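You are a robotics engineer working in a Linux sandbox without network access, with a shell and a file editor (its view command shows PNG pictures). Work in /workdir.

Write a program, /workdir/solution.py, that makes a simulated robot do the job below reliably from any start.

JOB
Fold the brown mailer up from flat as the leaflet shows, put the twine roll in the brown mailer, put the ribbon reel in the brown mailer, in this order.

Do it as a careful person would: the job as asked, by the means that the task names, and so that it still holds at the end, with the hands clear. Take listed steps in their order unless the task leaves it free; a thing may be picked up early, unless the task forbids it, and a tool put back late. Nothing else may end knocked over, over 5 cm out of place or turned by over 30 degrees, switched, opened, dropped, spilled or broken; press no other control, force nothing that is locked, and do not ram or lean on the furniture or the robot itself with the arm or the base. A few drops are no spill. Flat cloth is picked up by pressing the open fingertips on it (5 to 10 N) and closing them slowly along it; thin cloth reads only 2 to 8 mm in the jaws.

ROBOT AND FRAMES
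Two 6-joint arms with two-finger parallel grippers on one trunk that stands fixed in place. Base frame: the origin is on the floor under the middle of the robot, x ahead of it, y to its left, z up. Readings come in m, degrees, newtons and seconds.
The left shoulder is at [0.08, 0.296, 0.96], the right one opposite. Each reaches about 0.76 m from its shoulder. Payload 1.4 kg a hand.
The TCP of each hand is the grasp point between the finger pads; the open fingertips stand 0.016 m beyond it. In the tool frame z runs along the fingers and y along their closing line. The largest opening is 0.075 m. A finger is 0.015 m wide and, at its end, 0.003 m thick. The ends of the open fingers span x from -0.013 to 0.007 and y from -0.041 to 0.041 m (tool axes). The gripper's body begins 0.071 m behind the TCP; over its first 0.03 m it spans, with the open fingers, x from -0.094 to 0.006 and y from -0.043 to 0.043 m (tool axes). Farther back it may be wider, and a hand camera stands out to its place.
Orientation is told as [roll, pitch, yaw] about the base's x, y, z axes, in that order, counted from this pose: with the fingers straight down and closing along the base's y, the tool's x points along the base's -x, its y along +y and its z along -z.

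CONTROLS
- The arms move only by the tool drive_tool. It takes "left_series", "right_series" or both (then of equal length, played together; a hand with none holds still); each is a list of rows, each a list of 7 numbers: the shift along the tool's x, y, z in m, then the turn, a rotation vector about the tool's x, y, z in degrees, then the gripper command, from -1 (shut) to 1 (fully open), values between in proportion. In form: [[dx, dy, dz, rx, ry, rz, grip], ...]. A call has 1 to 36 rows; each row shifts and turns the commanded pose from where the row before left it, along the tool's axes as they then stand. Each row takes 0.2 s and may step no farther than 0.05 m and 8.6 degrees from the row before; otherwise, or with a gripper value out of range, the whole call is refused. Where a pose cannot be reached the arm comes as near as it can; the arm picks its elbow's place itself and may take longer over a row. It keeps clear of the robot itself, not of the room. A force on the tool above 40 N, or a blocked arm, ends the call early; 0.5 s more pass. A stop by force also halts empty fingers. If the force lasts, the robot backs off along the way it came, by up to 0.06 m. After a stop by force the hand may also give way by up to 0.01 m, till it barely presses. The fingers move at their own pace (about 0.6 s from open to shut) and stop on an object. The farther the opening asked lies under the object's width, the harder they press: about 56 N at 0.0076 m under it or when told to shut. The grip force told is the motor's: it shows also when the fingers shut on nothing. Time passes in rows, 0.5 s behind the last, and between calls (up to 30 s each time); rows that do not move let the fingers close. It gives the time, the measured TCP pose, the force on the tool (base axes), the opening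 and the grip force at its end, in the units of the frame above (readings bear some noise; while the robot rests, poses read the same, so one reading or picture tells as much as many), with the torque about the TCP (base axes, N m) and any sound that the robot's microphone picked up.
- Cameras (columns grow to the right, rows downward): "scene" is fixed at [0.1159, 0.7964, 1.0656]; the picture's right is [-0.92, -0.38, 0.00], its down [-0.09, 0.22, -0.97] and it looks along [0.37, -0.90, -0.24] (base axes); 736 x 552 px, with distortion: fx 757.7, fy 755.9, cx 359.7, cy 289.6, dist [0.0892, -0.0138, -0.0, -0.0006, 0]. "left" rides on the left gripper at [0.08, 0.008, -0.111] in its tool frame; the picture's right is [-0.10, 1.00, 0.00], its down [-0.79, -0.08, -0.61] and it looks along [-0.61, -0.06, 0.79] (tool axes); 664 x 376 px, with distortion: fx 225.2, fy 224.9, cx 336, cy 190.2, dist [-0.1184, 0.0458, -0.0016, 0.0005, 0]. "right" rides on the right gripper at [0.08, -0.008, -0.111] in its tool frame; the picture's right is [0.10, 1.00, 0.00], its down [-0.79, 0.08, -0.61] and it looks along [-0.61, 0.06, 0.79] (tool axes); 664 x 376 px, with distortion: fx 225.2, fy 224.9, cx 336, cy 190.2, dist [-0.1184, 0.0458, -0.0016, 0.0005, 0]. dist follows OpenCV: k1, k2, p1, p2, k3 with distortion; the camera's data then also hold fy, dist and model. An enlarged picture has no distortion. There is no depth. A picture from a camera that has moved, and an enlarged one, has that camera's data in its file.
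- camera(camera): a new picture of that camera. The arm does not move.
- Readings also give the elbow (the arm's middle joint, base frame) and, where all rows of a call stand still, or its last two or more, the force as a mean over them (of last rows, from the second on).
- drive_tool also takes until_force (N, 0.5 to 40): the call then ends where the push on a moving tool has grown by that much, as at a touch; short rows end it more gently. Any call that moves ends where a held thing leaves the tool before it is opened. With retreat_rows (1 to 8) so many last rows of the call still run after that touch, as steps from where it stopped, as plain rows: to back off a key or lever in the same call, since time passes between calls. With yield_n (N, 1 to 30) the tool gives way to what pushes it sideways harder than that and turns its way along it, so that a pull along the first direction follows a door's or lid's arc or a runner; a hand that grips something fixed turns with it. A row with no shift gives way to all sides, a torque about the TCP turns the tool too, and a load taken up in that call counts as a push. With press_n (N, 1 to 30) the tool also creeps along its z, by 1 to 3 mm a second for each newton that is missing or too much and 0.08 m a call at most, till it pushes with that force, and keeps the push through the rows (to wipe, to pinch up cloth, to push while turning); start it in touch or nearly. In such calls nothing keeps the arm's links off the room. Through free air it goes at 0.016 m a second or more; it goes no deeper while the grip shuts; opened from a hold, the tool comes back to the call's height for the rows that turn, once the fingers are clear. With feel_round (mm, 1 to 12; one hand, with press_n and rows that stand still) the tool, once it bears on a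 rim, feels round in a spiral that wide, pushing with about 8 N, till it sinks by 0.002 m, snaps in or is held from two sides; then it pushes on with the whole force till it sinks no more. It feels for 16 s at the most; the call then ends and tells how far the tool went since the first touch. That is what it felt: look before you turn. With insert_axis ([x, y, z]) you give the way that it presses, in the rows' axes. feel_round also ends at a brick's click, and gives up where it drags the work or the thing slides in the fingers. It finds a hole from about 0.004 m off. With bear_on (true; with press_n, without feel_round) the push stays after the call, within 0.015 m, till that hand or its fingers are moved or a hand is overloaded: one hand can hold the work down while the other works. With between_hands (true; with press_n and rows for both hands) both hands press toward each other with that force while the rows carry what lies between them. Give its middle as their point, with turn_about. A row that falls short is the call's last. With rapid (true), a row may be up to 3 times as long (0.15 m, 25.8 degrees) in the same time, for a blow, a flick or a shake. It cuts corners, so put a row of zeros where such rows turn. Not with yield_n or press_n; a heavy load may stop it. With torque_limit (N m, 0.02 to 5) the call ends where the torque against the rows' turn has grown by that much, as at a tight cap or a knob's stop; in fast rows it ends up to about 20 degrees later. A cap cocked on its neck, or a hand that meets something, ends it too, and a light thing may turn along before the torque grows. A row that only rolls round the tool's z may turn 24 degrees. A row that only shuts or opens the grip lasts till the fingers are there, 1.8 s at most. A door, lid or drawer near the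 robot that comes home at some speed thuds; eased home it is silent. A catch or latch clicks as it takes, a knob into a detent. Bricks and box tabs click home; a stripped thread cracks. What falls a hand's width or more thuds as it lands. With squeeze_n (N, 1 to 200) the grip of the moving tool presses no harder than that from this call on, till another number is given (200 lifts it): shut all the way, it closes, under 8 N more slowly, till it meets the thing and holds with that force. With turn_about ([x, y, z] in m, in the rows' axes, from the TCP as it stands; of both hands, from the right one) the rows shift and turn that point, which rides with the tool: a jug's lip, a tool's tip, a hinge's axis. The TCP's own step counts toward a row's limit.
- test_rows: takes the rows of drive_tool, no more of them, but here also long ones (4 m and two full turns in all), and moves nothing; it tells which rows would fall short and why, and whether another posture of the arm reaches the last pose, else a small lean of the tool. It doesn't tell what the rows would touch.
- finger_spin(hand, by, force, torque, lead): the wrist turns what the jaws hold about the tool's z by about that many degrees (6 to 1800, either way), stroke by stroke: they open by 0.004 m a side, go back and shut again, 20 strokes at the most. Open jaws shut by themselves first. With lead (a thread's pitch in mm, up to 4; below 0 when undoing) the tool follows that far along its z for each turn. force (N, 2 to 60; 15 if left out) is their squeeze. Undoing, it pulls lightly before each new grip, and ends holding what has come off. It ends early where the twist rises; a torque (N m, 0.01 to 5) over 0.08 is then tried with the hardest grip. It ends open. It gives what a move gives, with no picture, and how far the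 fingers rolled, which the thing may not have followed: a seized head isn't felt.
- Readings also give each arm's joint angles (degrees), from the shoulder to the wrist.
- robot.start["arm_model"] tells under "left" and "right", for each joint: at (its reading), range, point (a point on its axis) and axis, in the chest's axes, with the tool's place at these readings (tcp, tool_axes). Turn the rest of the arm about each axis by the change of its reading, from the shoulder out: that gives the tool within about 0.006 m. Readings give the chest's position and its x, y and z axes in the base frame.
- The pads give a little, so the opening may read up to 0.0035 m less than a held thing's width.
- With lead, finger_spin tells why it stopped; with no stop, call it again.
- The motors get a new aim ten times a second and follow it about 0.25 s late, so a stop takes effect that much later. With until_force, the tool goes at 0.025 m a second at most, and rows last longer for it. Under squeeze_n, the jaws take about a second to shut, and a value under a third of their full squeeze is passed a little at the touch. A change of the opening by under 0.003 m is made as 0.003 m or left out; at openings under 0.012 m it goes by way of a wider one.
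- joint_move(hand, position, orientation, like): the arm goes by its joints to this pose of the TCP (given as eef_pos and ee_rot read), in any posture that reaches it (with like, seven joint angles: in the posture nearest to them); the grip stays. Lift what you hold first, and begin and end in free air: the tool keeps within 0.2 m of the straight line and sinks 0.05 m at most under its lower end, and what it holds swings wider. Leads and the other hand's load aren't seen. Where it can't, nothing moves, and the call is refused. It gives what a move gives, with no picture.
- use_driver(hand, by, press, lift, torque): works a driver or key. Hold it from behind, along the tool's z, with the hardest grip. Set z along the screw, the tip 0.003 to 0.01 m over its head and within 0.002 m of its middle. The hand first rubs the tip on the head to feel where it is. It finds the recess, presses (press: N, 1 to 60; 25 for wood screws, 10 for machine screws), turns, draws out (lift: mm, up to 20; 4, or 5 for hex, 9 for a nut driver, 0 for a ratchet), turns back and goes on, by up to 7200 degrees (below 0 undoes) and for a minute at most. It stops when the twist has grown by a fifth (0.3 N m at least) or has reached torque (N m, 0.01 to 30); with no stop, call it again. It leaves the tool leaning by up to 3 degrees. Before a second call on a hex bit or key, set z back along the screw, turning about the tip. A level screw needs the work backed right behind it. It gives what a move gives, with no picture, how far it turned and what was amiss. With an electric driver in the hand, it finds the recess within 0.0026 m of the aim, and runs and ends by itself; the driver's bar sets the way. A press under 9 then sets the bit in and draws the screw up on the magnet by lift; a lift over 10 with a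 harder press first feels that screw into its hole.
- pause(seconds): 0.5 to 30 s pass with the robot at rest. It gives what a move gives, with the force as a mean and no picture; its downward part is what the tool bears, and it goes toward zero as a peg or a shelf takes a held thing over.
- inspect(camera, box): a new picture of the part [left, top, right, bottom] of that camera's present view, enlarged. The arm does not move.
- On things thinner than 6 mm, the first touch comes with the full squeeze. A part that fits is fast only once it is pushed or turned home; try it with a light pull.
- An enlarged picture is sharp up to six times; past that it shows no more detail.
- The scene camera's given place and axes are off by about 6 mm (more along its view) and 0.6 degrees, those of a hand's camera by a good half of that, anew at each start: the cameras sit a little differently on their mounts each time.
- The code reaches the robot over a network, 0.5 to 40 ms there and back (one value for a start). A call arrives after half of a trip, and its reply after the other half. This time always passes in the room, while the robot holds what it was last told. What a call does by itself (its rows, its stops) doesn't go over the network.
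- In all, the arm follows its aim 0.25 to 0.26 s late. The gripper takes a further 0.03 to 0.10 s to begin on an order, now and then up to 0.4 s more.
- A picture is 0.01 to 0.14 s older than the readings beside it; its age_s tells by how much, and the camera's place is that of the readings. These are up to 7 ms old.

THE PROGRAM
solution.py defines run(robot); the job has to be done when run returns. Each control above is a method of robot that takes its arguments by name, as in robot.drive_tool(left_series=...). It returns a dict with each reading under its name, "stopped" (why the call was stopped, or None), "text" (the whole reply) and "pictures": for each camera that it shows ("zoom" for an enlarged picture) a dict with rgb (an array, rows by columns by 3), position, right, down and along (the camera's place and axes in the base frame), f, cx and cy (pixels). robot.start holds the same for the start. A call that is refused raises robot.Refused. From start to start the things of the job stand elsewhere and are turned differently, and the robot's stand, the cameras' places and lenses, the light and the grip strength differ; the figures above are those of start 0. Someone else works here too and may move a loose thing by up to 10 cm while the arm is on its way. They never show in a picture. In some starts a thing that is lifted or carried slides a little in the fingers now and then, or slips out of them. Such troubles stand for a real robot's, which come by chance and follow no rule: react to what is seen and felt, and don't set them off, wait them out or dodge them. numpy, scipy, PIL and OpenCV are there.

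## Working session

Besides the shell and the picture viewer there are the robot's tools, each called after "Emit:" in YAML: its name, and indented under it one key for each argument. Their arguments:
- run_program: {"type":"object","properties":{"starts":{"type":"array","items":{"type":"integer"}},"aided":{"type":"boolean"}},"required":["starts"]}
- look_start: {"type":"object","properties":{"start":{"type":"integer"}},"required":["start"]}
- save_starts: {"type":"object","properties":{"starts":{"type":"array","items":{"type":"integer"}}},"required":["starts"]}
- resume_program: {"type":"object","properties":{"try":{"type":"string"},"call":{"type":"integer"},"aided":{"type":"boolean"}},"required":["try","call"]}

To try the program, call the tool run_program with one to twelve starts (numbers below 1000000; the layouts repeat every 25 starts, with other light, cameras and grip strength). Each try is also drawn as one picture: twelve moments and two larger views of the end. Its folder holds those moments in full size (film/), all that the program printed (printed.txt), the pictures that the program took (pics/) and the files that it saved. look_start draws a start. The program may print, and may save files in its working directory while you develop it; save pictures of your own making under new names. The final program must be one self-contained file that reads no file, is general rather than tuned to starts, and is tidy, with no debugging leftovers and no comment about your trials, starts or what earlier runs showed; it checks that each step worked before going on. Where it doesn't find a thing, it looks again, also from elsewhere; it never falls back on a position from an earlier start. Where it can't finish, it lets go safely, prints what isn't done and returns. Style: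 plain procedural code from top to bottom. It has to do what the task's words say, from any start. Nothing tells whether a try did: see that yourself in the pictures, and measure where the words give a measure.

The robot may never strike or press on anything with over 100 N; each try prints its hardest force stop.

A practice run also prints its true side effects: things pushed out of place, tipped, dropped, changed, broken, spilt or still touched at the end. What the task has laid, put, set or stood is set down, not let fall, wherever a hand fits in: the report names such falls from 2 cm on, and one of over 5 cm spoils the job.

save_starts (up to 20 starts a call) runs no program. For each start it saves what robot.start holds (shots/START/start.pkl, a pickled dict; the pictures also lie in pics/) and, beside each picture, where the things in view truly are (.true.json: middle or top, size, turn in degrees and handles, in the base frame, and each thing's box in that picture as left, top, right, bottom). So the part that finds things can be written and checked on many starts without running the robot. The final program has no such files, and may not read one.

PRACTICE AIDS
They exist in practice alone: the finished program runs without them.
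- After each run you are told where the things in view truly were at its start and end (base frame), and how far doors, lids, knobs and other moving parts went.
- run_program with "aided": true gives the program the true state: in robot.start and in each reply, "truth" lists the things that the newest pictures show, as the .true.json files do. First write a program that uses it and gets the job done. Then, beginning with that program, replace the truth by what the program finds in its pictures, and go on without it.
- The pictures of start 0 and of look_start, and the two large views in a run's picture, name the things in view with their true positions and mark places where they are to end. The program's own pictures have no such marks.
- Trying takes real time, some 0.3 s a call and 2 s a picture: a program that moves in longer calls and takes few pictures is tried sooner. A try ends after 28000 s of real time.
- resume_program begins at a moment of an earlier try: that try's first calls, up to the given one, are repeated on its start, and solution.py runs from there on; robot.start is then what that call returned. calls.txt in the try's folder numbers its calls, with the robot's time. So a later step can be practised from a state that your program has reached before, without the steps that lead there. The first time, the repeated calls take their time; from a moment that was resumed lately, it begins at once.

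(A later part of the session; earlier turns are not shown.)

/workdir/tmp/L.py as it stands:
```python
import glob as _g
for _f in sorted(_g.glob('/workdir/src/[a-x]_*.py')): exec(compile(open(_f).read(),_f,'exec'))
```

```bash
cd /workdir && cat src/b_vis.py src/c_cal.py; cat mk.sh tmp/lg.sh
```

```text
# ---------------------------------------------------------------- the blank

THICK = 0.003


def make_blank():
    """Panels in mm: u along the box, v toward the lid. Each has its parent, hinge and outline."""
    ear = [(85, 54.4), (127.6, 54.6), (131.3, 58.5), (131.3, 86.5), (106.6, 100.5), (85, 102.2)]
    wing = [(77, 107), (83.9, 108.2), (91.4, 111.7), (99.5, 118.5), (107.6, 128.1), (120.1, 148.7),
            (120, 180.8), (77, 196.6)]
    outer = [(88.2, -51.5), (94, -52.7), (141.3, -52.7), (141.3, 52.7), (94, 52.7), (88.2, 51.5)]
    top = [(141.3, -48.8), (148.2, -48.4), (148.2, 48.4), (141.3, 48.8)]
    inner = [(148.2, -48.4), (197.8, -45.6), (197.8, -10), (200.6, -8), (200.6, 8), (197.8, 10),
             (197.8, 45.6), (148.2, 48.4)]

    def both(half):
        return half + [(-u, v) for u, v in half[::-1] if u]

    parts = {
        'base': (None, (0, 0), (1, 0), both([(88.2, -51.5), (88.2, 51.5)])),
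        'front': ('base', (0, -51.5), (-1, 0),
                  both([(0, -93.2), (5.5, -94.6), (9.6, -98.6), (10.9, -104), (85, -104), (85, -51.5)])),
        'back': ('base', (0, 51.5), (1, 0), both([(84.8, 51.5), (84.8, 104.5)])),
        'lid': ('back', (0, 104.5), (1, 0), both([(77, 104.5), (77, 204.5)])),
        'tuck': ('lid', (0, 204.5), (1, 0),
                 both([(72, 204.5), (72, 228), (70.6, 236.1), (65.8, 243.4), (58.6, 248), (50.6, 249.7)]))}
    for h, s in SIDE.items():
        for name, parent, hinge, shape in (
                ('front ear', 'front', 85, [(u, -v) for u, v in ear]), ('back ear', 'back', 85, ear),
                ('wing', 'lid', 77, wing), ('outer', 'base', 88.2, outer),
                ('top', h + ' outer', 141.3, top), ('inner', h + ' top', 148.2, inner)):
            parts[h + ' ' + name] = parent, (s * hinge, 0), (0, -s), [(s * u, v) for u, v in shape]
    blank = {}
    for name, (parent, point, axis, shape) in parts.items():
        shape = np.array(shape, float)
        if cv2.contourArea(shape.astype(np.float32), True) < 0:
            shape = shape[::-1]
        loops = [shape]
        if name == 'base':
            loops += [A([-1, 1], [1, 1], [1, -1], [-1, -1]) * [2.35, 10.85] + [u, 0] for u in (-81.2, 81.2)]
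        loops = [np.c_[loop / 1000, np.full(len(loop), THICK / 2)] for loop in loops]
        points, tangents = [], []
        for loop in loops:
            for a, b in zip(loop, np.roll(loop, -1, 0)):
                n = max(1, round(np.linalg.norm(b - a) / 0.004))
                points += [a + (b - a) * (i + 0.5) / n for i in range(n)]
                tangents += [unit(b - a)] * n
        blank[name] = dict(parent=parent, point=A(*point, THICK * 500) / 1000, axis=A(*axis, 0), loops=loops,
                           points=np.array(points), tangents=np.array(tangents),
                           chain=blank[parent]['chain'] + [name] if parent else [])
    return blank


BLANK = make_blank()


def panels(X, folds):
    """The pose of every panel, from the base's pose and the folds in degrees."""
    T = {'base': X}
    for name, p in BLANK.items():
        if p['parent']:
            R, t = T[p['parent']]
            Q = rot(*(p['axis'] * folds.get(name, 0.)))
            T[name] = R @ Q, t + R @ (p['point'] - Q @ p['point'])
    return T


# ---------------------------------------------------------------- pictures

def camera_pose(pic):
    return np.stack([pic['right'], pic['down'], pic['along']], 1), np.array(pic['position'])


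def corrected(pic, offset, mount):
    """Where the camera of a picture stood, given the arm's joint offsets and the mount's error."""
    R, t = pic['told']
    if pic['camera'] in HANDS:
        q, (p, Q), _ = pic['arms'][pic['camera']]
        p1, Q1 = shifted(pic['camera'], q, (p, Q), offset)
        R, t = Q1 @ Q.T @ R, p1 + Q1 @ Q.T @ (t - p)
    return R @ rot(*mount[3:]), t + R @ mount[:3] / 1000


def place_camera(pic):
    R, pic['position'] = corrected(pic, S['offset'].get(pic['camera']), S['mount'][pic['camera']])
    pic['right'], pic['down'], pic['along'] = R.T
    return pic


def project(pic, P):
    P = np.atleast_2d(P) - pic['position']
    z = P @ pic['along']
    x, y = P @ pic['right'] / z, P @ pic['down'] / z
    k1, k2, p1, p2 = pic.get('dist', np.zeros(5))[:4]
    r2 = x * x + y * y
    g = 1 + k1 * r2 + k2 * r2 * r2
    x, y = x * g + 2 * p1 * x * y + p2 * (r2 + 2 * x * x), y * g + p1 * (r2 + 2 * y * y) + 2 * p2 * x * y
    return np.stack([pic['f'] * x + pic['cx'], pic.get('fy', pic['f']) * y + pic['cy']], 1)


def in_view(pic, P, margin=0):
    d = np.atleast_2d(P) - pic['position']
    z, q, size = d @ pic['along'], project(pic, P), A(*pic['rgb'].shape[1::-1])
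    return ((z > 0.02) & (np.linalg.norm(d, axis=1) < 2.4 * z)
            & np.all((q > margin) & (q < size - 1 - margin), 1))


def sample(image, q):
    q = np.asarray(q, np.float32)
    grid = q.reshape(q.shape[0], -1, 2)
    return cv2.remap(image, grid[..., 0], grid[..., 1], cv2.INTER_LINEAR,
                     borderMode=cv2.BORDER_REPLICATE).reshape(q.shape[:-1])


def pixels(pic, P):
    """Fixed-point pixels for drawing; what lies beside or behind the camera goes far out of the picture."""
    d = P - pic['position']
    z = d @ pic['along']
    ahead = np.linalg.norm(d - z[:, None] * pic['along'], axis=1) / 2.3 + 1e-3
    return np.round(project(pic, P + np.maximum(ahead - z, 0)[:, None] * pic['along']) * 8).astype(np.int32)


def hand_parts(opening):
    """The hand as convex lumps, in the tool's axes."""
    def block(xs, ys, zs):
        return [(x, y, z) for x in xs for y in ys for z in zs]

    parts = [block((-96, 8), (-48, 48), (-60, -84)), block((-78, -10), (-34, 34), (-84, -200)),
             block((-20, 90), (-6, 6), (-112, -128))]
    for s in (-1, 1):
        levels = [block(xs, (s * opening / 2, s * (opening / 2 + thick)), (z,)) for xs, thick, z in (
            ((-10, 1), 3, 16), ((-33, 4), 14, -15), ((-50, 5), 20, -26), ((-92, 7), 30, -41), ((-92, 7), 30, -60))]
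        parts += [a + b for a, b in zip(levels, levels[1:])]
    return [np.array(part, float) / 1000 for part in parts]


def robot_mask(pic):
    """Where the robot may hide the table."""
    mask = np.zeros(pic['rgb'].shape[:2], np.uint8)
    cube = A(*[(x, y, z) for x in (-1, 1) for y in (-1, 1) for z in (-1, 1)])
    for h, (q, pose, opening) in pic['arms'].items():
        p, R = shifted(h, q, pose, S['offset'][h])
        parts = [part @ R.T + p for part in hand_parts(opening)]
        if h == pic['camera']:
            parts = parts[:2] + parts[3:]
        else:
            points = forward(h, q + S['offset'][h])[2]
            parts += [np.r_[a + 0.032 * cube, b + 0.032 * cube] for a, b in zip(points[1:], points[2:])]
            parts.append((A(0.09, 0, -0.12) + 0.018 * cube) @ R.T + p)
        for part in parts:
            if ((part - pic['position']) @ pic['along']).max() > 0.01:
                cv2.fillConvexPoly(mask, cv2.convexHull(pixels(pic, part)), 1, shift=3)
    spare = int(min(pic['f'] * (0.03 if pic['camera'] in HANDS else 0.006), 30))
    return cv2.dilate(mask, np.ones((2 * spare + 1,) * 2)).astype(np.float32)


def read_colours(pic):
    image = cv2.GaussianBlur(pic['rgb'].astype(np.float32), (0, 0), 0.8)
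    L, cast = np.log(image + 3), np.float32(S['cast'].get(pic['camera'], (0, 0)))
    pic['red'], pic['yellow'] = L[..., 0] - L[..., 1] - cast[0], L[..., 1] - L[..., 2] - cast[1]
    pic['light'] = image.mean(2)
    pic['warm'] = pic['red'] + pic['yellow']
    pic['card'] = np.clip((pic['warm'] + 0.02) / 0.38, 0, 1) * np.clip((0.45 - pic['red']) / 0.18, 0, 1)


def develop(pic, camera):
    pic = {k: np.array(v) if isinstance(v, list) else v for k, v in pic.items()}
    pic.update(camera=camera, told=camera_pose(pic), arms={h: (joints(h), reading(h), width(h)) for h in HANDS})
    place_camera(pic)
    read_colours(pic)
    pic['robot'] = robot_mask(pic)
    return pic


def wait(seconds):
    S['last'] = S['robot'].pause(seconds=seconds)


def look(camera):
    """A picture, taken once the camera's arm has come to rest."""
    for _ in range(4 if camera in HANDS else 0):
        before = reading(camera)[0]
        wait(0.5)
        if np.linalg.norm(reading(camera)[0] - before) < 0.0005:
            break
    reply = S['robot'].camera(camera=camera)
    S['truth'] = reply.get('truth')  # DEV
    return develop(reply['pictures'][camera], camera)


# ---------------------------------------------------------------- fitting the mailer to pictures

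def silhouette(pic, T):
    mask = np.zeros(pic['rgb'].shape[:2], np.uint8)
    for name, (R, t) in T.items():
        loops = [(a[:, None] + (np.roll(a, -1, 0) - a)[:, None] * np.arange(4)[:, None] / 4).reshape(-1, 3)
                 for a in BLANK[name]['loops']]
        for face in (-THICK / 2, THICK / 2):
            cv2.fillPoly(mask, [pixels(pic, (a + A(0, 0, face)) @ R.T + t) for a in loops], 1, shift=3)
    return mask.astype(np.float32)


def find_edges(pic, T, reach):
    """Points of the model's outline, with the card's edge found near each, its normal and its panel."""
    P = np.vstack([BLANK[n]['points'] @ R.T + t for n, (R, t) in T.items()])
    along = np.vstack([BLANK[n]['tangents'] @ R.T for n, (R, t) in T.items()])
    face = np.vstack([np.tile(R[:, 2], (len(BLANK[n]['points']), 1)) for n, (R, t) in T.items()])
    names = np.concatenate([[n] * len(BLANK[n]['points']) for n in T])
    outward = unit(np.cross(along, P - pic['position']))
    outward *= np.sign(np.sum(outward * np.cross(along, face), 1))[:, None]
    P = P + face * np.sign(np.sum(outward * face, 1))[:, None] * THICK / 2
    ok = in_view(pic, P, 4)
    q = np.where(ok[:, None], project(pic, P), 0)
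    t = unit(project(pic, P + 1e-4 * along) - q)
    n = project(pic, P + 1e-4 * outward) - q
    n = unit(n - t * np.sum(n * t, 1)[:, None])
    mask = silhouette(pic, T)
    ok &= (sample(mask, q + 2.5 * n) < 0.3) & (sample(mask, q + 4 * n) < 0.3) & (sample(mask, q - 2 * n) > 0.5)
    P, q, n, t, names = P[ok], q[ok], n[ok], t[ok], names[ok]
    if not len(P):
        return P, q, n, names, names
    due = names[sample(pic['robot'], q) < 0.5]
    k = 8
    s = np.arange(-reach - k / 2, reach + k / 2 + 0.1, 0.5)
    line = q[:, None] + s[:, None] * n[:, None]
    profile = sum(sample(pic['card'], line + j * t[:, None]) for j in (-1.5, 0, 1.5)) / 3
    total, i = np.cumsum(np.c_[np.zeros(len(P)), profile], 1), np.arange(k, len(s) - k)
    drop = ((total[:, i] - total[:, i - k]) - (total[:, i + k + 1] - total[:, i + 1])) / k
    drop[:, :] *= sample(pic['robot'], line[:, i]) < 0.5
    best = i[np.argmax(drop * (1 - 0.3 * (s[i] / reach) ** 2), 1)]
    window = profile[np.arange(len(P))[:, None], best[:, None] + np.arange(-k, k + 1)]
    high, low = window[:, :3].mean(1), window[:, -3:].mean(1)
    part = np.clip((window - low[:, None]) / np.maximum(high - low, 0.05)[:, None], 0, 1)
    edge = q + (s[best] + 0.5 * (part.sum(1) - k - 0.5))[:, None] * n
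    ok = (drop[np.arange(len(P)), best - k] > 0.35) & (high > 0.55)
    ok &= np.all((edge > 4) & (edge < A(*mask.shape[::-1]) - 5), 1)
    return P[ok], edge[ok], n[ok], names[ok], due


def fit(pics, X, folds, loose, spread, reaches=(24, 24, 16, 10, 6, 4, 3, 3)):
    """Fit the pose and the loose folds ({name: degrees of doubt}) to the card's outline.
    spread is the doubt about the pose: three shifts in mm and three turns in degrees."""
    folds, names = dict(folds), list(loose)
    prior = np.r_[A(*spread[:3]) / 1000, np.radians([*spread[3:], *loose.values()])] ** -2.
    moved = np.zeros(len(prior))
    for reach in reaches:
        T, rows, gaps, found, due = panels(X, folds), [], [], [], []
        for pic in pics:
            scale = max(1, pic['f'] / 400)
            P, edge, n, panel, wanted = find_edges(pic, T, int(np.ceil(reach * scale ** (1 if reach > 4 else 0.5))))
            q = project(pic, P)
            G = np.stack([np.sum((project(pic, P + 1e-5 * d) - q) * n, 1) / 1e-5 for d in np.eye(3)], 1)
            J = np.c_[G, np.cross(P - X[1], G), np.zeros((len(P), len(names)))]
            for j, name in enumerate(names):
                R, t = T[name]
                arm = np.cross(R @ BLANK[name]['axis'], P - R @ BLANK[name]['point'] - t)
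                J[:, 6 + j] = np.sum(arm * G, 1) * np.isin(panel, [c for c in BLANK if name in BLANK[c]['chain']])
            rows.append(J / scale)
            gaps.append(np.sum((edge - q) * n, 1) / scale)
            found.append(panel)
            due.append(wanted)
        J, gap, noise, d = np.vstack(rows), np.concatenate(gaps), max(0.6, reach / 6), np.zeros(len(prior))
        for k in range(8):
            w = (1 + ((gap - J @ d) / (noise * (3 if k < 2 else 1))) ** 2) ** (-1. if k < 5 else -2.) / (3 * noise) ** 2
            H = J.T @ (J * w[:, None]) + np.diag(prior)
            d = np.linalg.solve(H, J.T @ (w * gap) - moved * prior)
        moved += d
        X = rot(*np.degrees(d[3:6])) @ X[0], X[1] + d[:3]
        for j, name in enumerate(names):
            folds[name] = folds.get(name, 0.) + np.degrees(d[6 + j])
    found, due, cov = np.concatenate(found)[np.abs(gap - J @ d) < 1.5], np.concatenate(due), np.linalg.inv(H)
    return dict(X=X, folds=folds, cov=cov, hits=len(found), share=len(found) / max(len(due), 1),
                doubt={name: np.degrees(cov[6 + j, 6 + j] ** 0.5) for j, name in enumerate(names)},
                found={name: int(np.sum(found == name)) for name in BLANK},
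                due={name: int(np.sum(due == name)) for name in BLANK})


CELL = 0.004
GRID = np.stack(np.meshgrid(np.arange(0.1, 0.9, CELL), np.arange(-0.6, 0.7, CELL), indexing='ij'), 2)


def from_above(pic, layer, height):
    """A layer of the picture as it lies on a level plane, and which cells are in plain view."""
    P = np.c_[GRID.reshape(-1, 2), np.full(GRID[..., 0].size, TABLE + height)]
    q = project(pic, P).reshape(GRID.shape)
    return sample(layer, q), in_view(pic, P, 2).reshape(GRID.shape[:2]) & (sample(pic['robot'], q) < 0.5)


def search_flat(pic, yaws):
    """Likely poses of the flat blank anywhere on the table, the best first."""
    card, seen = from_above(pic, 2 * pic['card'] - 1, THICK)
    card, found = np.pad(np.where(seen, card, 0).astype(np.float32), 70), []
    for yaw in yaws:
        shape = np.zeros((141, 141), np.uint8)
        for p in BLANK.values():
            corners = (p['loops'][0] @ rot(z=yaw).T)[:, 1::-1] / CELL + 70
            cv2.fillPoly(shape, [np.round(corners * 8).astype(np.int32)], 1, shift=3)
        pattern = 2 * shape.astype(np.float32) - cv2.dilate(shape, np.ones((11, 11)))
        score = cv2.matchTemplate(card, pattern, cv2.TM_CCORR)
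        peak = np.unravel_index(np.argmax(score), score.shape)
        found.append((score[peak], yaw, peak))
    found.sort(reverse=True)
    return [flat_pose(*GRID[peak], yaw) for i, (_, yaw, peak) in enumerate(found)
            if all(abs(wrap(yaw - better[1])) > 6 for better in found[:i])][:4]


def learn_cast(pic, T):
    """The camera's colour cast, from the known colour of the card."""
    card = (cv2.erode(silhouette(pic, T), np.ones((9, 9))) > 0) & (pic['robot'] < 0.5)
    if pic['camera'] not in S['cast'] and card.sum() > 2000:
        S['cast'][pic['camera']] = np.median(pic['red'][card]) - 0.16, np.median(pic['yellow'][card]) - 0.27


# ---------------------------------------------------------------- calibration on the flat blank

VIEWS = ((0, 0, 0), (0, -22, 12), (0, 20, 25), (0, 48, 0), (30, 40, 10), (50, 15, 0), (90, -10, 0), (90, -25, 20),
         (80, 0, 25), (45, -10, 20), (0, -5, 28), (-35, 15, 10))
FREE = (20, 20, 20, 5, 5, 5)


def view_pose(h, target, R, distance=0.26):
    """A pose with these axes from which the hand's camera sees the target, fingers well above the table."""
    sight = R @ A(-0.35, 0, 0.94)
    p = target - distance * sight - R @ A(0.08, 0, -0.111)
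    lowest = min((part @ R.T + p)[:, 2].min() for part in hand_parts(0))
    return p + sight / sight[2] * max(0, TABLE + 0.085 - lowest), R


def sight_flat(pic, near=None):
    """The flat blank's pose as this picture alone tells it."""
    yaws = range(0, 360, 4) if near is None else yaw_of(near) + np.arange(-12, 13, 4)
    for X in search_flat(pic, yaws) + ([] if near is None else [near]):
        F = fit([pic], X, {}, {}, FREE)
        if F['hits'] > 90 and F['share'] > 0.75:
            learn_cast(pic, panels(F['X'], {}))
            return F
    return None


def find_flat():
    """The flat blank's pose to within a few centimetres."""
    for h in (None, 'right', 'left'):
        if h:
            approach(h, (*view_pose(h, A(0.48, 0, TABLE), DOWN, 0.33), 0))
        F = sight_flat(look(h or 'scene'))
        if h:
            retire(h)
        if F:
            return flat_pose(*F['X'][1][:2], yaw_of(F['X']))
    return None


def solve_errors(views, X):
    """Joint offsets, camera mounts and the blank's pose that best explain all views of it."""
    weights = [np.linalg.inv(np.linalg.cholesky(F['cov'] + play(pic, F))) for pic, F in views]

    def unpack(x):
        return (dict(left=x[0:6], right=x[6:12]), dict(left=x[12:18], right=x[18:24], scene=x[24:30]),
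                flat_pose(X[1][0] + x[30] / 1000, X[1][1] + x[31] / 1000, yaw_of(X) + x[32]))

    def misfit(x):
        offset, mount, (R, t) = unpack(x)
        out = []
        for (pic, F), weight in zip(views, weights):
            Rc, tc = corrected(pic, offset.get(pic['camera']), mount[pic['camera']])
            Rp, tp = camera_pose(pic)
            Q = Rp @ Rc.T
            out.append(weight @ np.r_[tp + Q @ (t - tc) - F['X'][1], np.radians(rotvec(Q @ R @ F['X'][0].T))])
        prior = np.r_[[0.7, 0.7, 1.5, 2.5, 2.5, 2.5] * 2, [3.5, 3.5, 5, 0.4, 0.4, 0.4] * 2, 6, 6, 10, 0.7, 0.7, 0.7,
                      50, 50, 10]
        return np.r_[np.concatenate(out), x / prior]

    solution = least_squares(misfit, np.zeros(33), loss='soft_l1', f_scale=2.5)
    S['offset'], S['mount'], S['X'] = unpack(solution.x)
    return np.sqrt(np.mean(solution.fun[:-33].reshape(-1, 6) ** 2, 1))


def play(pic, F):
    """How much a camera's place wavers from view to view, as a doubt about what it sees."""
    d = F['X'][1] - pic['position']
    lever = np.eye(6)
    lever[:3, 3:] = np.cross(np.eye(3), d).T
    return lever @ np.diag(np.r_[[0.0008] * 3, np.radians([0.12] * 3)] ** 2) @ lever.T


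def calibrate():
    """Learn the errors of arms and cameras from many views of the flat blank. False if it moved meanwhile."""
    X = find_flat()
    if X is None:
        return False
    first = look('scene')
    views = [(first, sight_flat(first, X))]
    target = np.clip(X[1] + X[0] @ A(0, 0.05, 0), [0.42, -0.08, 0], [0.5, 0.08, 1])
    for h in HANDS:
        s = SIDE[h]
        for az, tilt, lean in VIEWS:
            poses = [view_pose(h, target - k * A(0.02, 0.02 * s, 0), stance(s * az, s * tilt, lean)) for k in range(5)]
            poses = [pose for pose in poses if inverse(h, *pose)[1] > 8]
            if poses and go(h, *swing(h, *poses[0], 0), step=0.045):
                pic = look(h)
                views.append((pic, sight_flat(pic, X)))
        retire(h)
    last = look('scene')
    views.append((last, sight_flat(last, X)))
    if views[0][1] and views[-1][1]:
        before, after = (project(last, BLANK['base']['points'] @ F['X'][0].T + F['X'][1]) for _, F in (views[0], views[-1]))
        if np.linalg.norm(after - before, axis=1).mean() > 2.5:
            return False
    views = [view for view in views if view[1]]
    if len(views) < 10:
        return False
    misfit = solve_errors(views, X)
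    print('misfit', np.round(np.sort(misfit)[-4:], 1), len(views))  # DEV
    return all(sum(pic['camera'] == h and m < 3 for (pic, F), m in zip(views, misfit)) >= 5 for h in HANDS)
#!/bin/bash
cat /workdir/src/[a-x]_*.py $1 > /workdir/solution.py
#!/bin/bash
# lg.sh RUN FROM TO "starts" [exclude regex] [width]
for s in $4; do echo "=== $s"; sed -n "/MARK $2/,/MARK $3/p" runs/$1_start$s/log.txt | grep -v "^found\|^misfit\|MARK\|${5:-XXXX}" | sed 's/np.float64//; s/ t0//; s/|  |/|/; s/stopped in row//; s/the held thing left the tool.*/HELD/; s/  */ /g' | cut -c1-${6:-110} ; done
```

```bash
cd /workdir && tmp/lg.sh 054 ajar XX "4 11 2" "deep\|^ *(-" 120
```

```text
=== 4
hold | M[4,1,-1] y-0 r:[-15,-56,3] f[-2,-1,22]
 SEE23 left [466, 14] -92 d[-3,-1,-2] y-0.1 207 0.93 F114/81 tuck29 B65 lid-0 ri17 li17
 ear 108 | B71 lbe111 | M[2,1,-1] y0 l:[19,71,27] f[-1,2,2]
 ear 124 short 2 | lbe124 | l:[27,63,31] f[-2,2,2]
 ear 126 short 1 | B69 | l:[28,62,31] f[-2,1,1]
left back ear | lbe74 | l:[28,164,51] f[0,-2,-2]
 ear 108 | F78 lfe115 | l:[-19,73,27] f[-1,1,2]
 ear 118 short 5 | F75 lfe129 | l:[-23,66,25] f[2,0,-1]
 ear 123 short -1 | lfe136 | l:[-26,63,24] f[2,0,-1]
left front ear | lfe81 | l:[-30,163,52] f[0,0,-1]
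unhold | M[2,2,-1] y0 
 SEE24 left [467, 14] -92 d[-2,-2,-2] y-0.1 292 0.98 F115/74 tuck25/20 B70 lid-4/-1 ri16 li17
 on ears w2.6 | lbe86 | M[7,3,-1] y0 l:[-10,6,24] f[0,0,0]
clamp w2.9 | F94 B83 lfe49 lbe64 | M[15,30,-1] y15 l:[-3,2,2] f[3,-3,23]
 SEE25 right [474, 13] -90 d[-15,-22,-1] y-13.3 43 0.19 F88/94 tuck36 B86/84 lid-11 ri16 li17
 SEE26 scene [479, 8] -85 d[-11,-16,1] y-8.3 150 0.64 F88/94 tuck20 B86/84 lid-6 ri22/16 li23/17
 SEE27 right [494, -5] -76 d[3,-2,-2] y0.2 229 0.94 F91 tuck30 B85 lid-4 ri18 li23/17
 SEE28 right [495, -5] -76 d[3,-2,-1] y0.5 213 0.89 F95 tuck33 B84 lid-4 ri17 li23/17
 ear 108 | rbe108 | M[-3,2,-1] y-0 r:[15,-71,23] f[5,-3,-3]
 ear 130 short 6 | rbe127 | r:[28,-61,30] f[-3,0,0]
 ear 136 short -2 | rbe135 | r:[31,-57,30] f[-3,1,1]
right back ear | rbe80 | M[-3,3,-1] y1 r:[28,-163,53] f[-2,2,-2]
 ear 108 | lfe44 lbe68 rfe69 | M[-2,7,-1] y4 r:[-22,-91,25] f[-7,-5,3]
 ear 124 short 17 | F72 lfe53 rfe136 | M[-3,7,-1] y3 r:[-24,-71,24] f[2,-2,1]
 ear 134 short -3 | rfe160 | M[-3,6,-1] y3 r:[-29,-60,23] f[3,-1,-1]
right front ear | B87 rfe96 | r:[-33,-163,52] f[-9,5,0]
 SEE29 right [499, -3] -73 d[1,-4,-1] y0.7 230 0.92 F98/71 tuck34 B87 lid-4 ri16 li23/17
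 clamped w2.4 r57.0 | rt-0 ri12 | r:[4,-49,31] f[-2,-2,1]
 rolled w2.4 | ro2 rt60 ri44 | M[-1,4,-1] y0 r:[5,-55,10] f[-9,-2,4]
top | ro11 rt32 ri23 | r:[2,-68,81] f[0,0,-2]
 SEE30 right [499, -3] -73 d[1,-3,-1] y0.1 229 0.91 F100 tuck33 B87 lid-4 ri11/23 li23/17 ro10 rt46/32
CUT 3 (right hand): HELD
 down 4 w21.1 | ri112 | r:[-1,9,32] f[-2,0,10]
 down 10 w19.9 | M[-2,5,-1] y-0 r:[-2,8,31] f[-2,0,16]
 down 18 w10.1 | rt51 ri124 | r:[-7,4,25] f[-4,0,24]
closed True | rbe84 ro52 rt34 ri72 | M[-2,5,0] y-0 
 SEE31 right [502, -4] -72 d[4,-3,0] y0.4 200 0.88 F105 tuck34 B88 lid-5 ri45/72 li23/16 ro53 rt55/34
 SEE32 right [502, -4] -72 d[4,-3,0] y0.3 203 0.89 F111 tuck33 B87 lid-4 ri45/72 li23/16 ro53 rt55/34
CUT 5 (right hand): HELD
 down 4 w11.5 | rfe90 rt52 | r:[-11,7,14] f[-8,-1,6]
 down 10 w8.4 | rt58 ri122 | r:[-13,6,13] f[1,1,10]
closed True | rfe87 rbe84 ro52 rt28 ri73 | M[-4,4,0] y-0 
 SEE33 right [503, -4] -72 d[4,-3,-1] y0.6 201 0.88 F115 tuck33 B88 lid-5 ri45/73 li23/16 ro54 rt56/28
 SEE34 right [503, -4] -72 d[3,-3,0] y0.6 200 0.88 F119 tuck33 B88 lid-5 ri46/73 li23/16 ro53 rt56/28
 down 4 w11.0 | rt54 | r:[-15,7,6] f[2,1,2]
 down 10 w8.4 | rt58 | r:[-17,6,5] f[4,2,8]
closed True | rfe87 rbe84 ro52 rt30 ri73 | 
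 SEE35 right [503, -4] -72 d[3,-2,0] y0.6 202 0.9 F122 tuck33 B87 lid-4 ri46/73 li23/16 ro53 rt55/30
unhold | lfe65 | M[-10,0,0] y-1 
Stopped, because the tab of the right wall is not in its slot. Not done: fold the mailer, put the twine roll in the mail
=== 11
hold | r:[-12,-59,4] f[-3,-1,23]
 SEE23 left [393, -19] -90 d[-1,0,-2] y-0.9 214 0.95 F108/81 tuck22 B68 lid-6 ri15 li14
 ear 108 | B71 lbe113 | l:[20,71,26] f[0,1,4]
 ear 124 short 3 | lbe126 | l:[26,63,28] f[-1,2,1]
 ear 127 short 2 | B69 | l:[27,62,28] f[0,2,0]
left back ear | lbe75 | l:[30,165,54] f[0,-2,-4]
 ear 108 | F79 lfe119 | l:[-26,75,24] f[-2,5,2]
 ear 118 short 6 | F75 lfe128 | l:[-24,68,25] f[-2,2,1]
 ear 124 short -2 | F74 lfe137 | l:[-26,63,25] f[-5,2,3]
left front ear | lfe81 | l:[-33,165,49] f[-5,-3,0]
unhold | 
 SEE24 left [395, -17] -90 d[-1,0,-2] y-0.8 291 0.96 F112/74 tuck16 B70 lid-5 ri15 li15
 on ears w2.5 | lbe84 | M[4,2,0] y1 l:[-9,3,24] f[2,-1,1]
CUT 5 (left hand): HELD
clamp w0.0 | F84 B73 lfe46 lbe60 | M[11,9,0] y7 l:[-1,-16,0] f[0,-4,24]
 SEE25 right [404, -31] -84 d[2,0,0] y-0.5 226 0.91 F91/83 tuck18 B74 lid-5 ri16 li15
 SEE26 right [405, -32] -84 d[3,1,-1] y-0.6 215 0.9 F95 tuck17 B74 lid-5 ri16 li15
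 ear 108 | B75 rbe111 | M[-3,-1,0] y1 r:[19,-73,27] f[-1,-1,1]
 ear 130 short 5 | B68 rbe128 | r:[28,-61,28] f[-1,-1,1]
 ear 135 short 2 | F82 rbe132 | r:[30,-60,28] f[-2,-1,1]
right back ear | rbe78 | r:[28,-166,52] f[-2,2,-5]
 ear 108 | F86 rfe115 | r:[-22,-75,25] f[-3,-1,2]
 ear 124 short 5 | F79 lfe48 rfe137 | r:[-27,-64,24] f[3,-1,0]
 ear 129 short -2 | rfe143 | r:[-29,-61,24] f[2,-1,-1]
right front ear | rfe85 | M[-2,-1,0] y1 r:[-33,-165,52] f[2,-1,-2]
 SEE27 right [404, -31] -84 d[2,0,-1] y-0.4 243 0.9 F101 tuck17 B68 lid-4 ri16 li15
 clamped w2.5 r51.5 | lfe53 lo3 ro32 ri2 | M[-2,-1,5] y-1 t3 r:[0,-37,37] f[-7,5,3]
 rolled w4.5 | F74 lfe50 lo-0 rfe87 rbe86 ro82 rt18 | M[0,2,-1] y1 r:[8,-12,44] f[-9,3,20]
top | rfe85 rbe78 ro37 rt7 ri14 | M[1,5,0] y2 r:[4,-69,79] f[1,1,-3]
 SEE28 right [408, -33] -82 d[1,-1,-1] y-0.2 174 0.67 F105 tuck17 B68 lid-4 ri13 li15 ro8/37 rt48/7
CUT 3 (right hand): HELD
CUT 1 (right hand): HELD
CUT 3 (right hand): the force on the tool passed its limit []
CUT 15 (right hand): HELD
 down 4 w8.3 | ro-0 rt91 ri15 | M[-21,12,-1] y3 r:[13,-22,31] f[0,-6,9]
closed True | ro35 rt57 | M[-21,12,0] y3 
 SEE29 right [417, -12] -78 d[2,-1,0] y0.2 266 0.97 F109/68 tuck18 B65 lid-5 ri19/15 li15 ro27 rt50/52
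 SEE30 right [417, -11] -78 d[1,-1,0] y0.4 280 0.92 F114/68 tuck17 B65 lid-5 ri16 li15 ro28 rt51
 SEE31 right [417, -11] -78 d[1,0,0] y0.4 281 0.92 F118/68 tuck17 B65 lid-5 ri15 li15 ro28 rt52
 down 4 w25.0 | rfe91 rbe91 ri103 | r:[1,8,35] f[-5,0,15]
 down 10 w23.0 | rfe89 rbe89 ro89 rt42 ri108 | r:[0,8,34] f[-5,-2,21]
 down 18 w22.5 | rt40 ri110 | r:[-4,6,28] f[-4,-1,27]
closed False | rfe82 rbe78 ro47 rt49 ri62 | 
 SEE32 right [418, -12] -78 d[2,0,0] y-0.6 210 0.88 F121/67 tuck17 B65 lid-4 ri46/62 li15 ro47 rt55/49
 SEE33 right [418, -12] -78 d[2,0,0] y0.3 212 0.89 F123/67 tuck17 B64 lid-3 ri46/62 li14 ro47 rt55/49
CUT 4 (right hand): HELD
 down 4 w24.0 | B65 | r:[-1,8,34] f[-4,0,15]
 down 10 w23.5 | rt39 ri109 | r:[-2,9,34] f[-5,-1,21]
 down 18 w23.0 | M[-1,2,-1] y1 r:[-6,7,28] f[-6,-1,27]
closed False | rfe82 rbe78 ro47 rt47 ri64 | M[-1,2,0] y1 
 SEE34 right [420, -12] -78 d[1,0,0] y-0.7 217 0.89 F124/67 tuck18 B65 lid-4 ri46/64 li14 ro47 rt56/47
unhold | lfe65 | M[29,-9,0] y5 
Stopped, because the tab of the right wall is not in its slot. Not done: fold the mailer, put the twine roll in the mail
=== 2
hold | M[2,2,-1] y-0 r:[-14,-56,3] f[0,-2,23]
 SEE27 left [394, -18] -91 d[-1,-2,-2] y-0.1 219 1.0 F114/81 tuck26 B67 lid-4 ri14 li13
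 ear 108 | B69 lbe110 | M[1,2,-1] y0 l:[20,71,27] f[1,1,3]
 ear 124 short 4 | lbe122 | l:[26,63,29] f[-1,2,2]
 ear 128 short -2 | lbe126 | l:[29,61,29] f[-2,2,2]
left back ear | lbe74 | l:[30,164,53] f[2,-3,-6]
 ear 108 | F76 lfe118 | l:[-21,73,25] f[-1,1,1]
 ear 118 short 3 | F74 lfe131 | l:[-24,65,26] f[0,1,1]
 ear 121 short -1 | lfe135 | l:[-24,63,26] f[1,1,0]
left front ear | lfe80 | l:[-33,163,53] f[-5,-3,0]
unhold | M[0,3,-1] y0 
 SEE28 left [395, -17] -91 d[-1,-2,-4] y0.1 300 1.01 F117/74 tuck21/17 B70 lid-3/-1 ri14 li14
 on ears w0.8 | lfe83 lbe83 | M[6,2,0] y1 l:[-7,4,21] f[1,-1,0]
clamp w2.2 | F84 B73 lfe71 lbe68 lo2 | M[11,-6,2] y-5 t2 l:[1,-5,0] f[2,0,21]
 SEE29 right [389, -31] -95 d[3,0,1] y0.6 174 0.72 F89/84 tuck26 B76 lid-6 ri17/14 li14
 SEE30 right [388, -32] -95 d[4,0,1] y0.7 193 0.79 F92/84 tuck28 B75 lid-5 ri17/14 li14
 ear 108 | rbe113 | M[-4,-1,1] y-2 t1 r:[17,-73,27] f[-2,-1,2]
 ear 130 short 7 | B67 rbe133 | r:[26,-61,29] f[-1,-2,1]
 ear 137 short -0 | rbe140 | M[-4,-2,1] y-2 t1 r:[30,-58,30] f[-1,-1,0]
right back ear | rbe84 | r:[27,-164,53] f[2,0,-7]
CUT None ["an: row 8 (row 8: the arm would meet the robot's body; short by 0.009 m and 2.0 degrees)"]
REFUSED it found no way there; nothing moved
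CUT None ["an: row 1 (row 1: the arm would meet the robot's body; short by 0.02 m and 4.0 degrees)"]
CUT None ["an: row 1 (row 1: the arm would meet the robot's body; short by 0.014 m and 1.0 degrees)"]
 ear 108 | rfe1 | r:[-22,-71,29] f[1,0,1]
 ear 124 short -1 | r:[-29,-61,29] f[4,0,-1]
right front ear | M[-4,-3,1] y-3 t1 r:[-32,-164,54] f[0,3,-4]
 SEE31 right [384, -30] -97 d[2,-1,1] y0.8 249 0.95 F97/84 tuck28 B67 lid-6 ri15 li14
CUT 4 (right hand): the force on the tool passed its limit []
 clamped w2.8 r53.4 | rt15 ri25 | M[-5,0,2] y-1 t2 r:[1,-52,15] f[0,-6,-1]
 rolled w2.8 | lo0 ro-0 rt84 | M[-5,0,-1] y-1 r:[2,-50,7] f[-2,-3,5]
top | rt47 ri16 | M[-5,0,0] y-1 r:[3,-70,80] f[0,1,-2]
 SEE32 right [383, -27] -98 d[2,-1,-1] y-0.1 248 0.96 F102/85 tuck23 B67 lid-3 ri13/16 li14 ro2 rt50/47
CUT 4 (right hand): the force on the tool passed its limit []
 down 4 w0.0 | r:[-13,0,7] f[-2,0,0]
 down 10 w0.0 | r:[-14,1,7] f[1,-1,7]
 down 18 w0.0 | r:[-16,0,5] f[0,-1,11]
closed False | 
 SEE33 right [383, -24] -98 d[1,-1,-1] y0.3 241 0.95 F109/85 tuck21 B65 lid-2 ri20/16 li14 ro2 rt54/60
 SEE34 right [383, -24] -98 d[1,-2,-1] y0.4 241 0.96 F114/85 tuck20 B65 lid-1 ri19/16 li14 ro1 rt56/60
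CUT 4 (right hand): the force on the tool passed its limit []
 down 4 w0.8 | M[-2,2,-1] y-0 r:[-14,0,7] f[1,1,-1]
 down 10 w0.8 | r:[-15,0,7] f[0,1,5]
 down 18 w0.8 | r:[-18,-1,5] f[1,1,13]
closed False | M[-2,2,0] y-0 
 SEE35 right [384, -23] -99 d[2,0,-1] y-0.1 239 0.94 F118/85 tuck20 B65 lid-1 ri22/16 li14 ro2 rt54/62
 SEE36 right [384, -23] -99 d[2,-1,-1] y-0.0 236 0.95 F121/85 tuck20 B65 lid-1 ri20/16 li14 ro2 rt57/62
CUT 4 (right hand): the force on the tool passed its limit []
 down 4 w0.0 | r:[-14,-2,7] f[-3,-3,0]
 down 10 w0.0 | r:[-16,-3,6] f[0,1,6]
 down 18 w0.0 | r:[-18,-3,5] f[0,0,13]
closed False | M[-4,2,-1] y0 
 SEE37 right [386, -22] -98 d[2,0,-1] y0.4 239 0.93 F121/85 tuck20 B65 lid-1 ri22/16 li14 ro2 rt55/62
unhold | F82 | M[2,0,-1] y1 
Stopped, because the tab of the right wall is not in its slot. Not done: fold the mailer, put the twine roll in the mail
```

```bash
cd /workdir && ls runs | tail -30; nproc; ls start0/pics; ls runs/054_start4 runs/054_start4/film | head -80
```

```text
047_start9
048_start9
049_start9
050_start9
051_start9
052_start9
053_start0
053_start11
053_start12
053_start16
053_start17
053_start18
053_start2
053_start21
053_start23
053_start24
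053_start4
053_start6
054_start0
054_start11
054_start12
054_start17
054_start19
054_start2
054_start21
054_start22
054_start24
054_start3
054_start4
054_start9
2
000_left.json
000_left.png
000_right.json
000_right.png
000_scene.json
000_scene.png
runs/054_start4:
ajar.pkl
back.pkl
calls.txt
ears.pkl
film
film.png
front.pkl
log.txt
pics
printed.txt
ready.pkl
room.pkl
solution.py
station.pkl
turned.pkl
v001.pkl
v002.pkl
v003.pkl
v004.pkl
v005.pkl
v006.pkl
v007.pkl
v008.pkl
v009.pkl
v010.pkl
v011.pkl
v012.pkl
v013.pkl
v014.pkl
v015.pkl
v016.pkl
v017.pkl
v018.pkl
v019.pkl
v020.pkl
v021.pkl
v022.pkl
v023.pkl
v024.pkl
v025.pkl
v026.pkl
v027.pkl
v028.pkl
v029.pkl
v030.pkl
v031.pkl
v032.pkl
v033.pkl
v034.pkl
v035.pkl

runs/054_start4/film:
00_0s.png
01_27s.png
02_67s.png
03_100s.png
04_154s.png
05_223s.png
06_279s.png
07_412s.png
08_583s.png
09_707s.png
10_827s.png
11_923s.png
```

View /workdir/runs/054_start4/film.png

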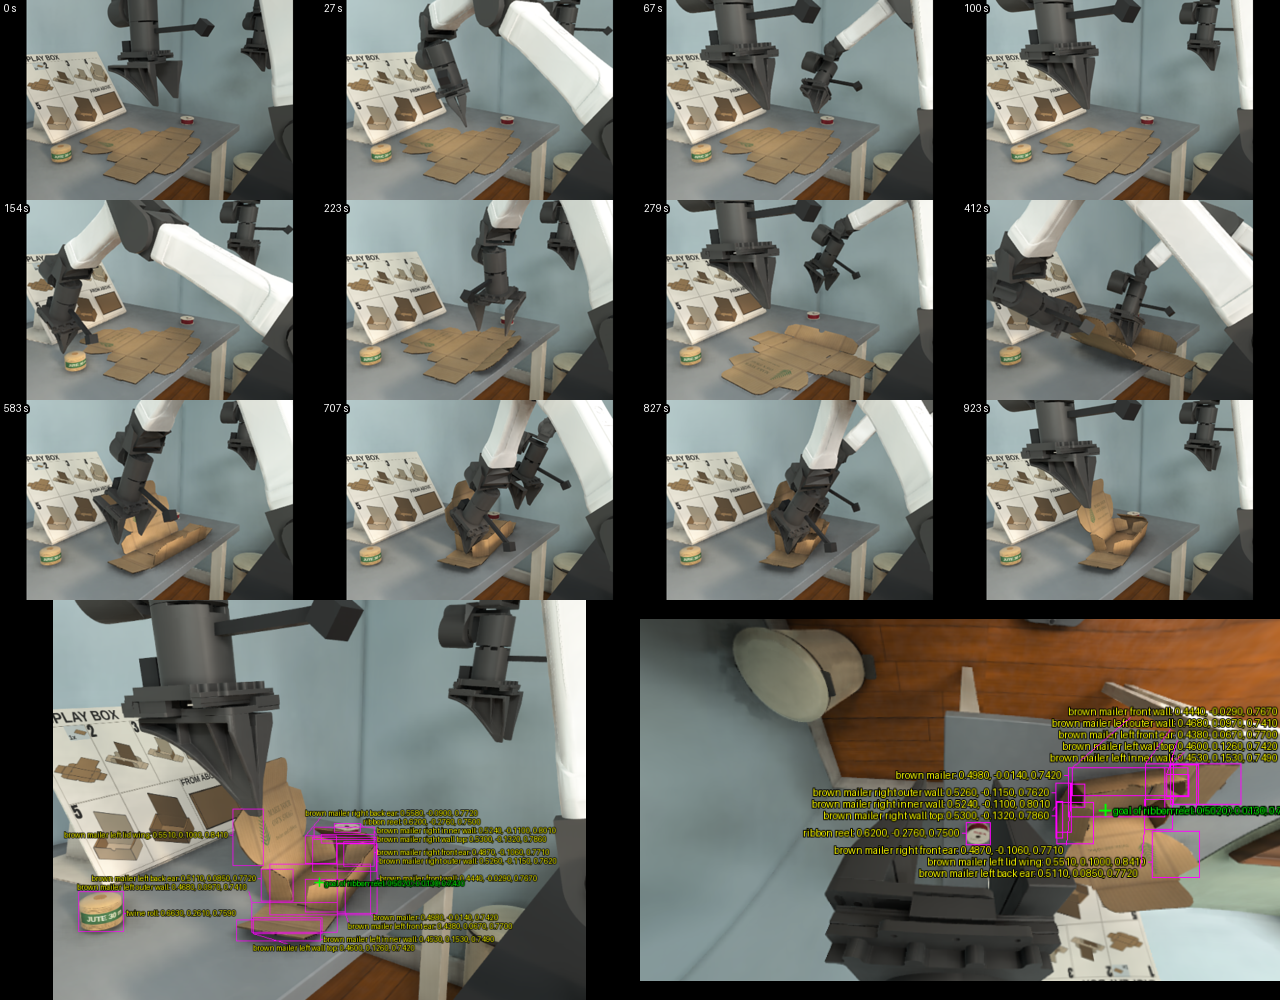

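```bash
cd /workdir && cat runs/052_start9/printed.txt | cut -c1-140 | head -70; cat tmp/cd.py; grep -n "def straighten" -A32 src_052/*.py | cut -d- -f3- | head -60
```

```text
start | F82 B71 lid-3 tuck23 lfe86 lbe76 rfe68 rbe77 |  
  on ears w2.4 | lbe85 | M[4,2,0] y0 t0  l:[-10,4,22] f[1,-1,1]
  ears 14 w2.4 |  | M[5,4,-1] y0 t0  l:[-11,3,21] f[7,-5,6]
  ears 5 w2.9 | F86 B90 lbe87 | M[4,6,-1] y-1 t0  l:[-8,5,5] f[0,0,5]
  ears 3 w2.9 |  | M[4,6,0] y-1 t0  l:[-8,4,4] f[1,1,12]
clamp ears w2.2 | lfe88 | M[4,6,-1] y-1 t0  l:[-3,1,1] f[2,0,20]
== MARK clamped call 384 t 662.9
  seen right [422.32  -7.14] -90.3 vs truth [-4.24 -2.11 -2.2 ] 0.5 158 0.79
  start | ri16 | M[-2,4,-1] y-0 t0  r:[30,-126,24] f[1,-1,3]
  ear 60 | rbe79 |   r:[19,-101,24] f[1,0,0]
  ear 90 | rfe71 rbe101 |   r:[17,-84,26] f[1,0,4]
  ear 110 | rfe85 rbe117 |   r:[21,-72,27] f[-2,-1,2]
  ear 132 | rfe83 rbe143 |   r:[29,-60,30] f[-3,-1,2]
  held |  |   r:[29,-60,30] f[-2,0,1]
ear done | rfe67 rbe85 |   r:[27,-165,52] f[5,2,-7]
  start |  |   r:[-36,-128,26] f[0,-1,2]
  ear 60 | rfe68 |   r:[-20,-102,28] f[2,0,2]
  ear 90 | rfe102 |   r:[-20,-84,26] f[-2,-2,1]
  ear 110 | rfe130 |   r:[-21,-72,26] f[0,0,0]
  ear 132 | rfe161 |   r:[-31,-59,23] f[2,-1,-1]
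  held |  |   r:[-31,-59,24] f[2,0,0]
ear done | rfe97 |   r:[-34,-165,52] f[1,1,-2]
  seen right [423.58  -8.15] -90.6 vs truth [-2.98 -3.12 -2.23] 0.2 168 0.82
== MARK refolded call 415 t 720.7
  (-101, 2.5) w36 |  | M[-3,3,-1] y-0 t0  r:[-7,-103,3] f[-2,0,4]
  (-96, 24) w36 | ro6 rt3 ri21 | M[-3,3,0] y-0 t0  r:[-7,-96,24] f[2,0,-3]
  (-76, 32) w30 | ro10 rt5 ri26 |   r:[-8,-79,29] f[1,-1,-3]
radial 60.0 0
  deep w24.6 | ro24 rt3 ri18 |   r:[0,-55,26] f[-1,-4,0]
radial 54.7 -4.0
  deep w13.3 | ro27 |   r:[1,-50,25] f[-5,0,1]
radial 53.7 -4.5
  deep w13.2 |  |   r:[1,-49,25] f[0,-2,0]
  clamped w2.5 r52.2 | ro31 rt6 ri3 |   r:[1,-45,28] f[-2,-2,0]
  roll (27, 35) w2.7 | ro27 rt23 | M[-3,3,-1] y-0 t0  r:[2,-47,25] f[2,-1,0]
  roll (22, 20) w2.7 | ro20 rt47 |   r:[2,-50,20] f[3,-3,0]
  roll (17, 5) w2.7 | ro16 rt66 |   r:[2,-51,17] f[-3,-3,3]
  roll (12, -8) w2.7 | rw-2 ro11 rt82 ri4 |   r:[2,-51,13] f[-7,-5,6]
  roll (10, -18) w2.5 | rt91 |   r:[2,-51,14] f[0,-1,4]
  waited |  |  
rolled | ro9 rt51 ri15 |   r:[2,-69,78] f[5,3,-4]
== MARK curled call 433 t 747.7
  (-52, 3) w75 |  |   r:[-11,-49,5] f[0,-1,-2]
  (-46, 15) w75 | ro21 | M[-3,3,0] y-0 t0  r:[-9,-44,15] f[3,-1,-2]
  (-36, 28) w75 | ro34 |   r:[-8,-36,26] f[2,-3,-3]
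  (-22, 37) w75 | rbe87 ro59 |   r:[-9,-23,38] f[1,-3,2]
  (39, 58) w75 x[-0.05 -0.12] | rbe90 ro90 |   r:[-9,-2,40] f[-1,-2,2]
  (38, 56) w52 x[-0.13 -0.33] |  |   r:[-10,-1,40] f[2,-2,-3]
  (37, 38) w45 x[-0.24 -0.09] | rt65 ri19 | M[-3,3,-1] y-0 t0  r:[-12,-1,35] f[1,-1,-6]
  (36, 19) w34 x[-0.36 -0.04] | rt87 ri27 |   r:[-11,-1,36] f[-1,-3,6]
  (34, 0) w27 x[-0.58 -0.33] | rfe93 rt98 ri37 |   r:[-10,0,36] f[-2,-2,3]
  (24, 0) w26 x[-0.71 -0.55] | ri52 |   r:[-10,-1,26] f[-1,0,5]
CUT stopped in row 3 (right hand): the held thing left the tool; the comma []
  (14, 0) w25 x[-0.74  0.  ] | rfe89 rt84 ri78 | M[-2,6,0] y1 t1  r:[-14,-2,9] f[0,0,0]
  (14, 0) w19 x[-0.61  0.6 ] | rt77 ri92 | M[-2,6,0] y1 t0  r:[-14,-3,8] f[4,3,1]
  down 4 {'squeeze_n': 12} 17.1 g8.1 | rt75 ri96 |   r:[-9,5,10] f[0,0,3]
== MARK squeezed call 449 t 772.4
  down 10 {'squeeze_n': 20} 8.7 g32.3 | rt81 ri100 | M[-2,5,-1] y1 t0  r:[-13,3,6] f[1,1,4] heard: click
  down 18 {} 8.7 g32.8 |  |   r:[-16,3,4] f[1,2,12]
  down 0 {} 8.7 g32.2 |  |   r:[-10,2,9] f[0,1,-2]
  open |  | M[-2,5,0] y1 t0  r:[-11,2,11] f[0,-1,-2]
  up |  |   r:[-8,3,86] f[1,1,-2]
  seen right [429.11  -8.43] -89.7 vs truth [ 0.59 -2.34 -0.34] 0.1 192 0.92
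  seen scene [429.4   -5.89] -89.8 vs truth [0.87 0.2  0.26] 0.0 269 1.02
== MARK side call 460 t 783.2
exec(open('tmp/L.py').read())
from scipy.spatial import ConvexHull
D,_=pickle.load(open('runs/037_start9/back.pkl','rb')); S.update(D)
def lumps(opening):
    def block(xs,ys,zs): return [(x,y,z) for x in xs for y in ys for z in zs]
    parts=[block((-94,6),(-44,44),(-71,-101)),block((-78,-10),(-34,34),(-101,-200)),block((-20,90),(-6,6),(-112,-128)),block((72,108),(-18,18),(-102,-138))]
    for s in (-1,1):
        lv=[block(xs,(s*opening/2,s*(opening/2+t)),(z,)) for xs,t,z in (((-10,1),3,16),((-33,3),11,-15),((-50,4),14,-26),((-90,5),18,-41),((-92,6),24,-71))]
        parts+=[a+b for a,b in zip(lv,lv[1:])]
    return [np.array(p,float) for p in parts]
_H={}
def hulls(o):
    o=round(o)
    if o not in _H: _H[o]=[ConvexHull(p).equations for p in lumps(o)]
    return _H[o]
PTS={}
for n,p in BLANK.items():
    l=(p['loops'][0][:,:2]*1000).astype(np.float32); lo,hi=l.min(0),l.max(0)
    g=[(u,v,1.5) for u in np.arange(lo[0],hi[0],4) for v in np.arange(lo[1],hi[1],4) if cv2.pointPolygonTest(l,(float(u),float(v)),False)>0]
    PTS[n]=np.vstack([np.array(g).reshape(-1,3)/1000,p['points']])
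def dist(p,R,o,P):
    Q=(P-p)@R*1000
    d=np.min([(Q@e[:,:3].T+e[:,3]).max(1) for e in hulls(o)],0)-1.5
    return d
def clear(p,R,o,X,folds):
    T=panels(X,folds); out={}
    for n,(Rn,t) in T.items():
        d=dist(p,R,o,PTS[n]@Rn.T+t); i=d.argmin(); out[n]=(d[i],PTS[n][i]*1000)
    out['table']=(min((l@R.T)[:,2].min() for l in lumps(o))+(p[2]-TABLE)*1000,None)
    return out
def hands_gap(a,b):
    (p,R,o),(q,Q,w)=a,b
    P=np.vstack([(l[:,None]*t+l[None]*(1-t)).reshape(-1,3) for l in lumps(w) for t in (.25,.5,1)])/1000@Q.T+q
    return dist(p,R,o,P).min()+1.5
XE=flat_pose(.42,0,-90); FE=(np.eye(3),XE[1])
src_052/d_fold.py:284:def straighten(h, end):
    """Push the back (1) or front (-1) wall past upright from outside, and ease off."""
    F, s = upright(), SIDE[h]
    R = stance(0, 55 * s, 4 if end > 0 else 8)
    approach(h, aim(h, F, (end * 90, -s * 165, 70), R, opening=0), 0.83)
    go(h, aim(h, F, (end * 85, -s * 72, 34), R), step=0.02)
    go(h, aim(h, F, (end * 55, -s * 72, 34), R, push=(-end * 2.5, 0, 0)), step=0.008, still=1)
    rep('  upright', h, F)  # DEV
    go(h, aim(h, F, (end * 75, -s * 72, 34), R), step=0.005)
    go(h, aim(h, F, (end * 90, -s * 165, 70), R))
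    rep('straight', h, F)  # DEV


def side_point(h, finger, y, z, tilt, opening, *push):
    """The waypoint that brings the tip of the inner (1) or outer (-1) finger to a place beside a side wall."""
    flip, lean = h == 'left', 28
    tip = toe(lean), finger * (1 - 2 * flip) * opening / 2, 16
    return aim(h, frame(h + ' outer'), (-8 * SIDE[h], y, z), stance(0, tilt, lean, flip), tip, opening, (0, *push) if push else None)


def side_way(h, finger, points, **options):
    for args in points:
        go(h, side_point(h, finger, *args), step=0.006, turn=4)
        rep(f'  {args[:2]} w{width(h):.0f}', h, frame(h + ' outer'), (1, finger * (1 - 2 * (h == 'left')) * width(h) / 2, 16))  # DEV


def roll_top(h, cover=6):
    """Slide the jaws over the inner wall as far as the wall's narrow top, and bend the crease behind that."""
    F, flip, lean = frame(h + ' outer'), h == 'left', 26
    go(h, side_point(h, -1, -125, 12, 52, 36), still=1)
    go(h, side_point(h, -1, -120, 2.5, 52, 36), step=0.004)
    side_way(h, -1, ((-101, 2.5, 52, 36), (-96, 24, 52, 36, 0, 0.7), (-76, 32, 50, 30, 0.6, 0.6)))
```

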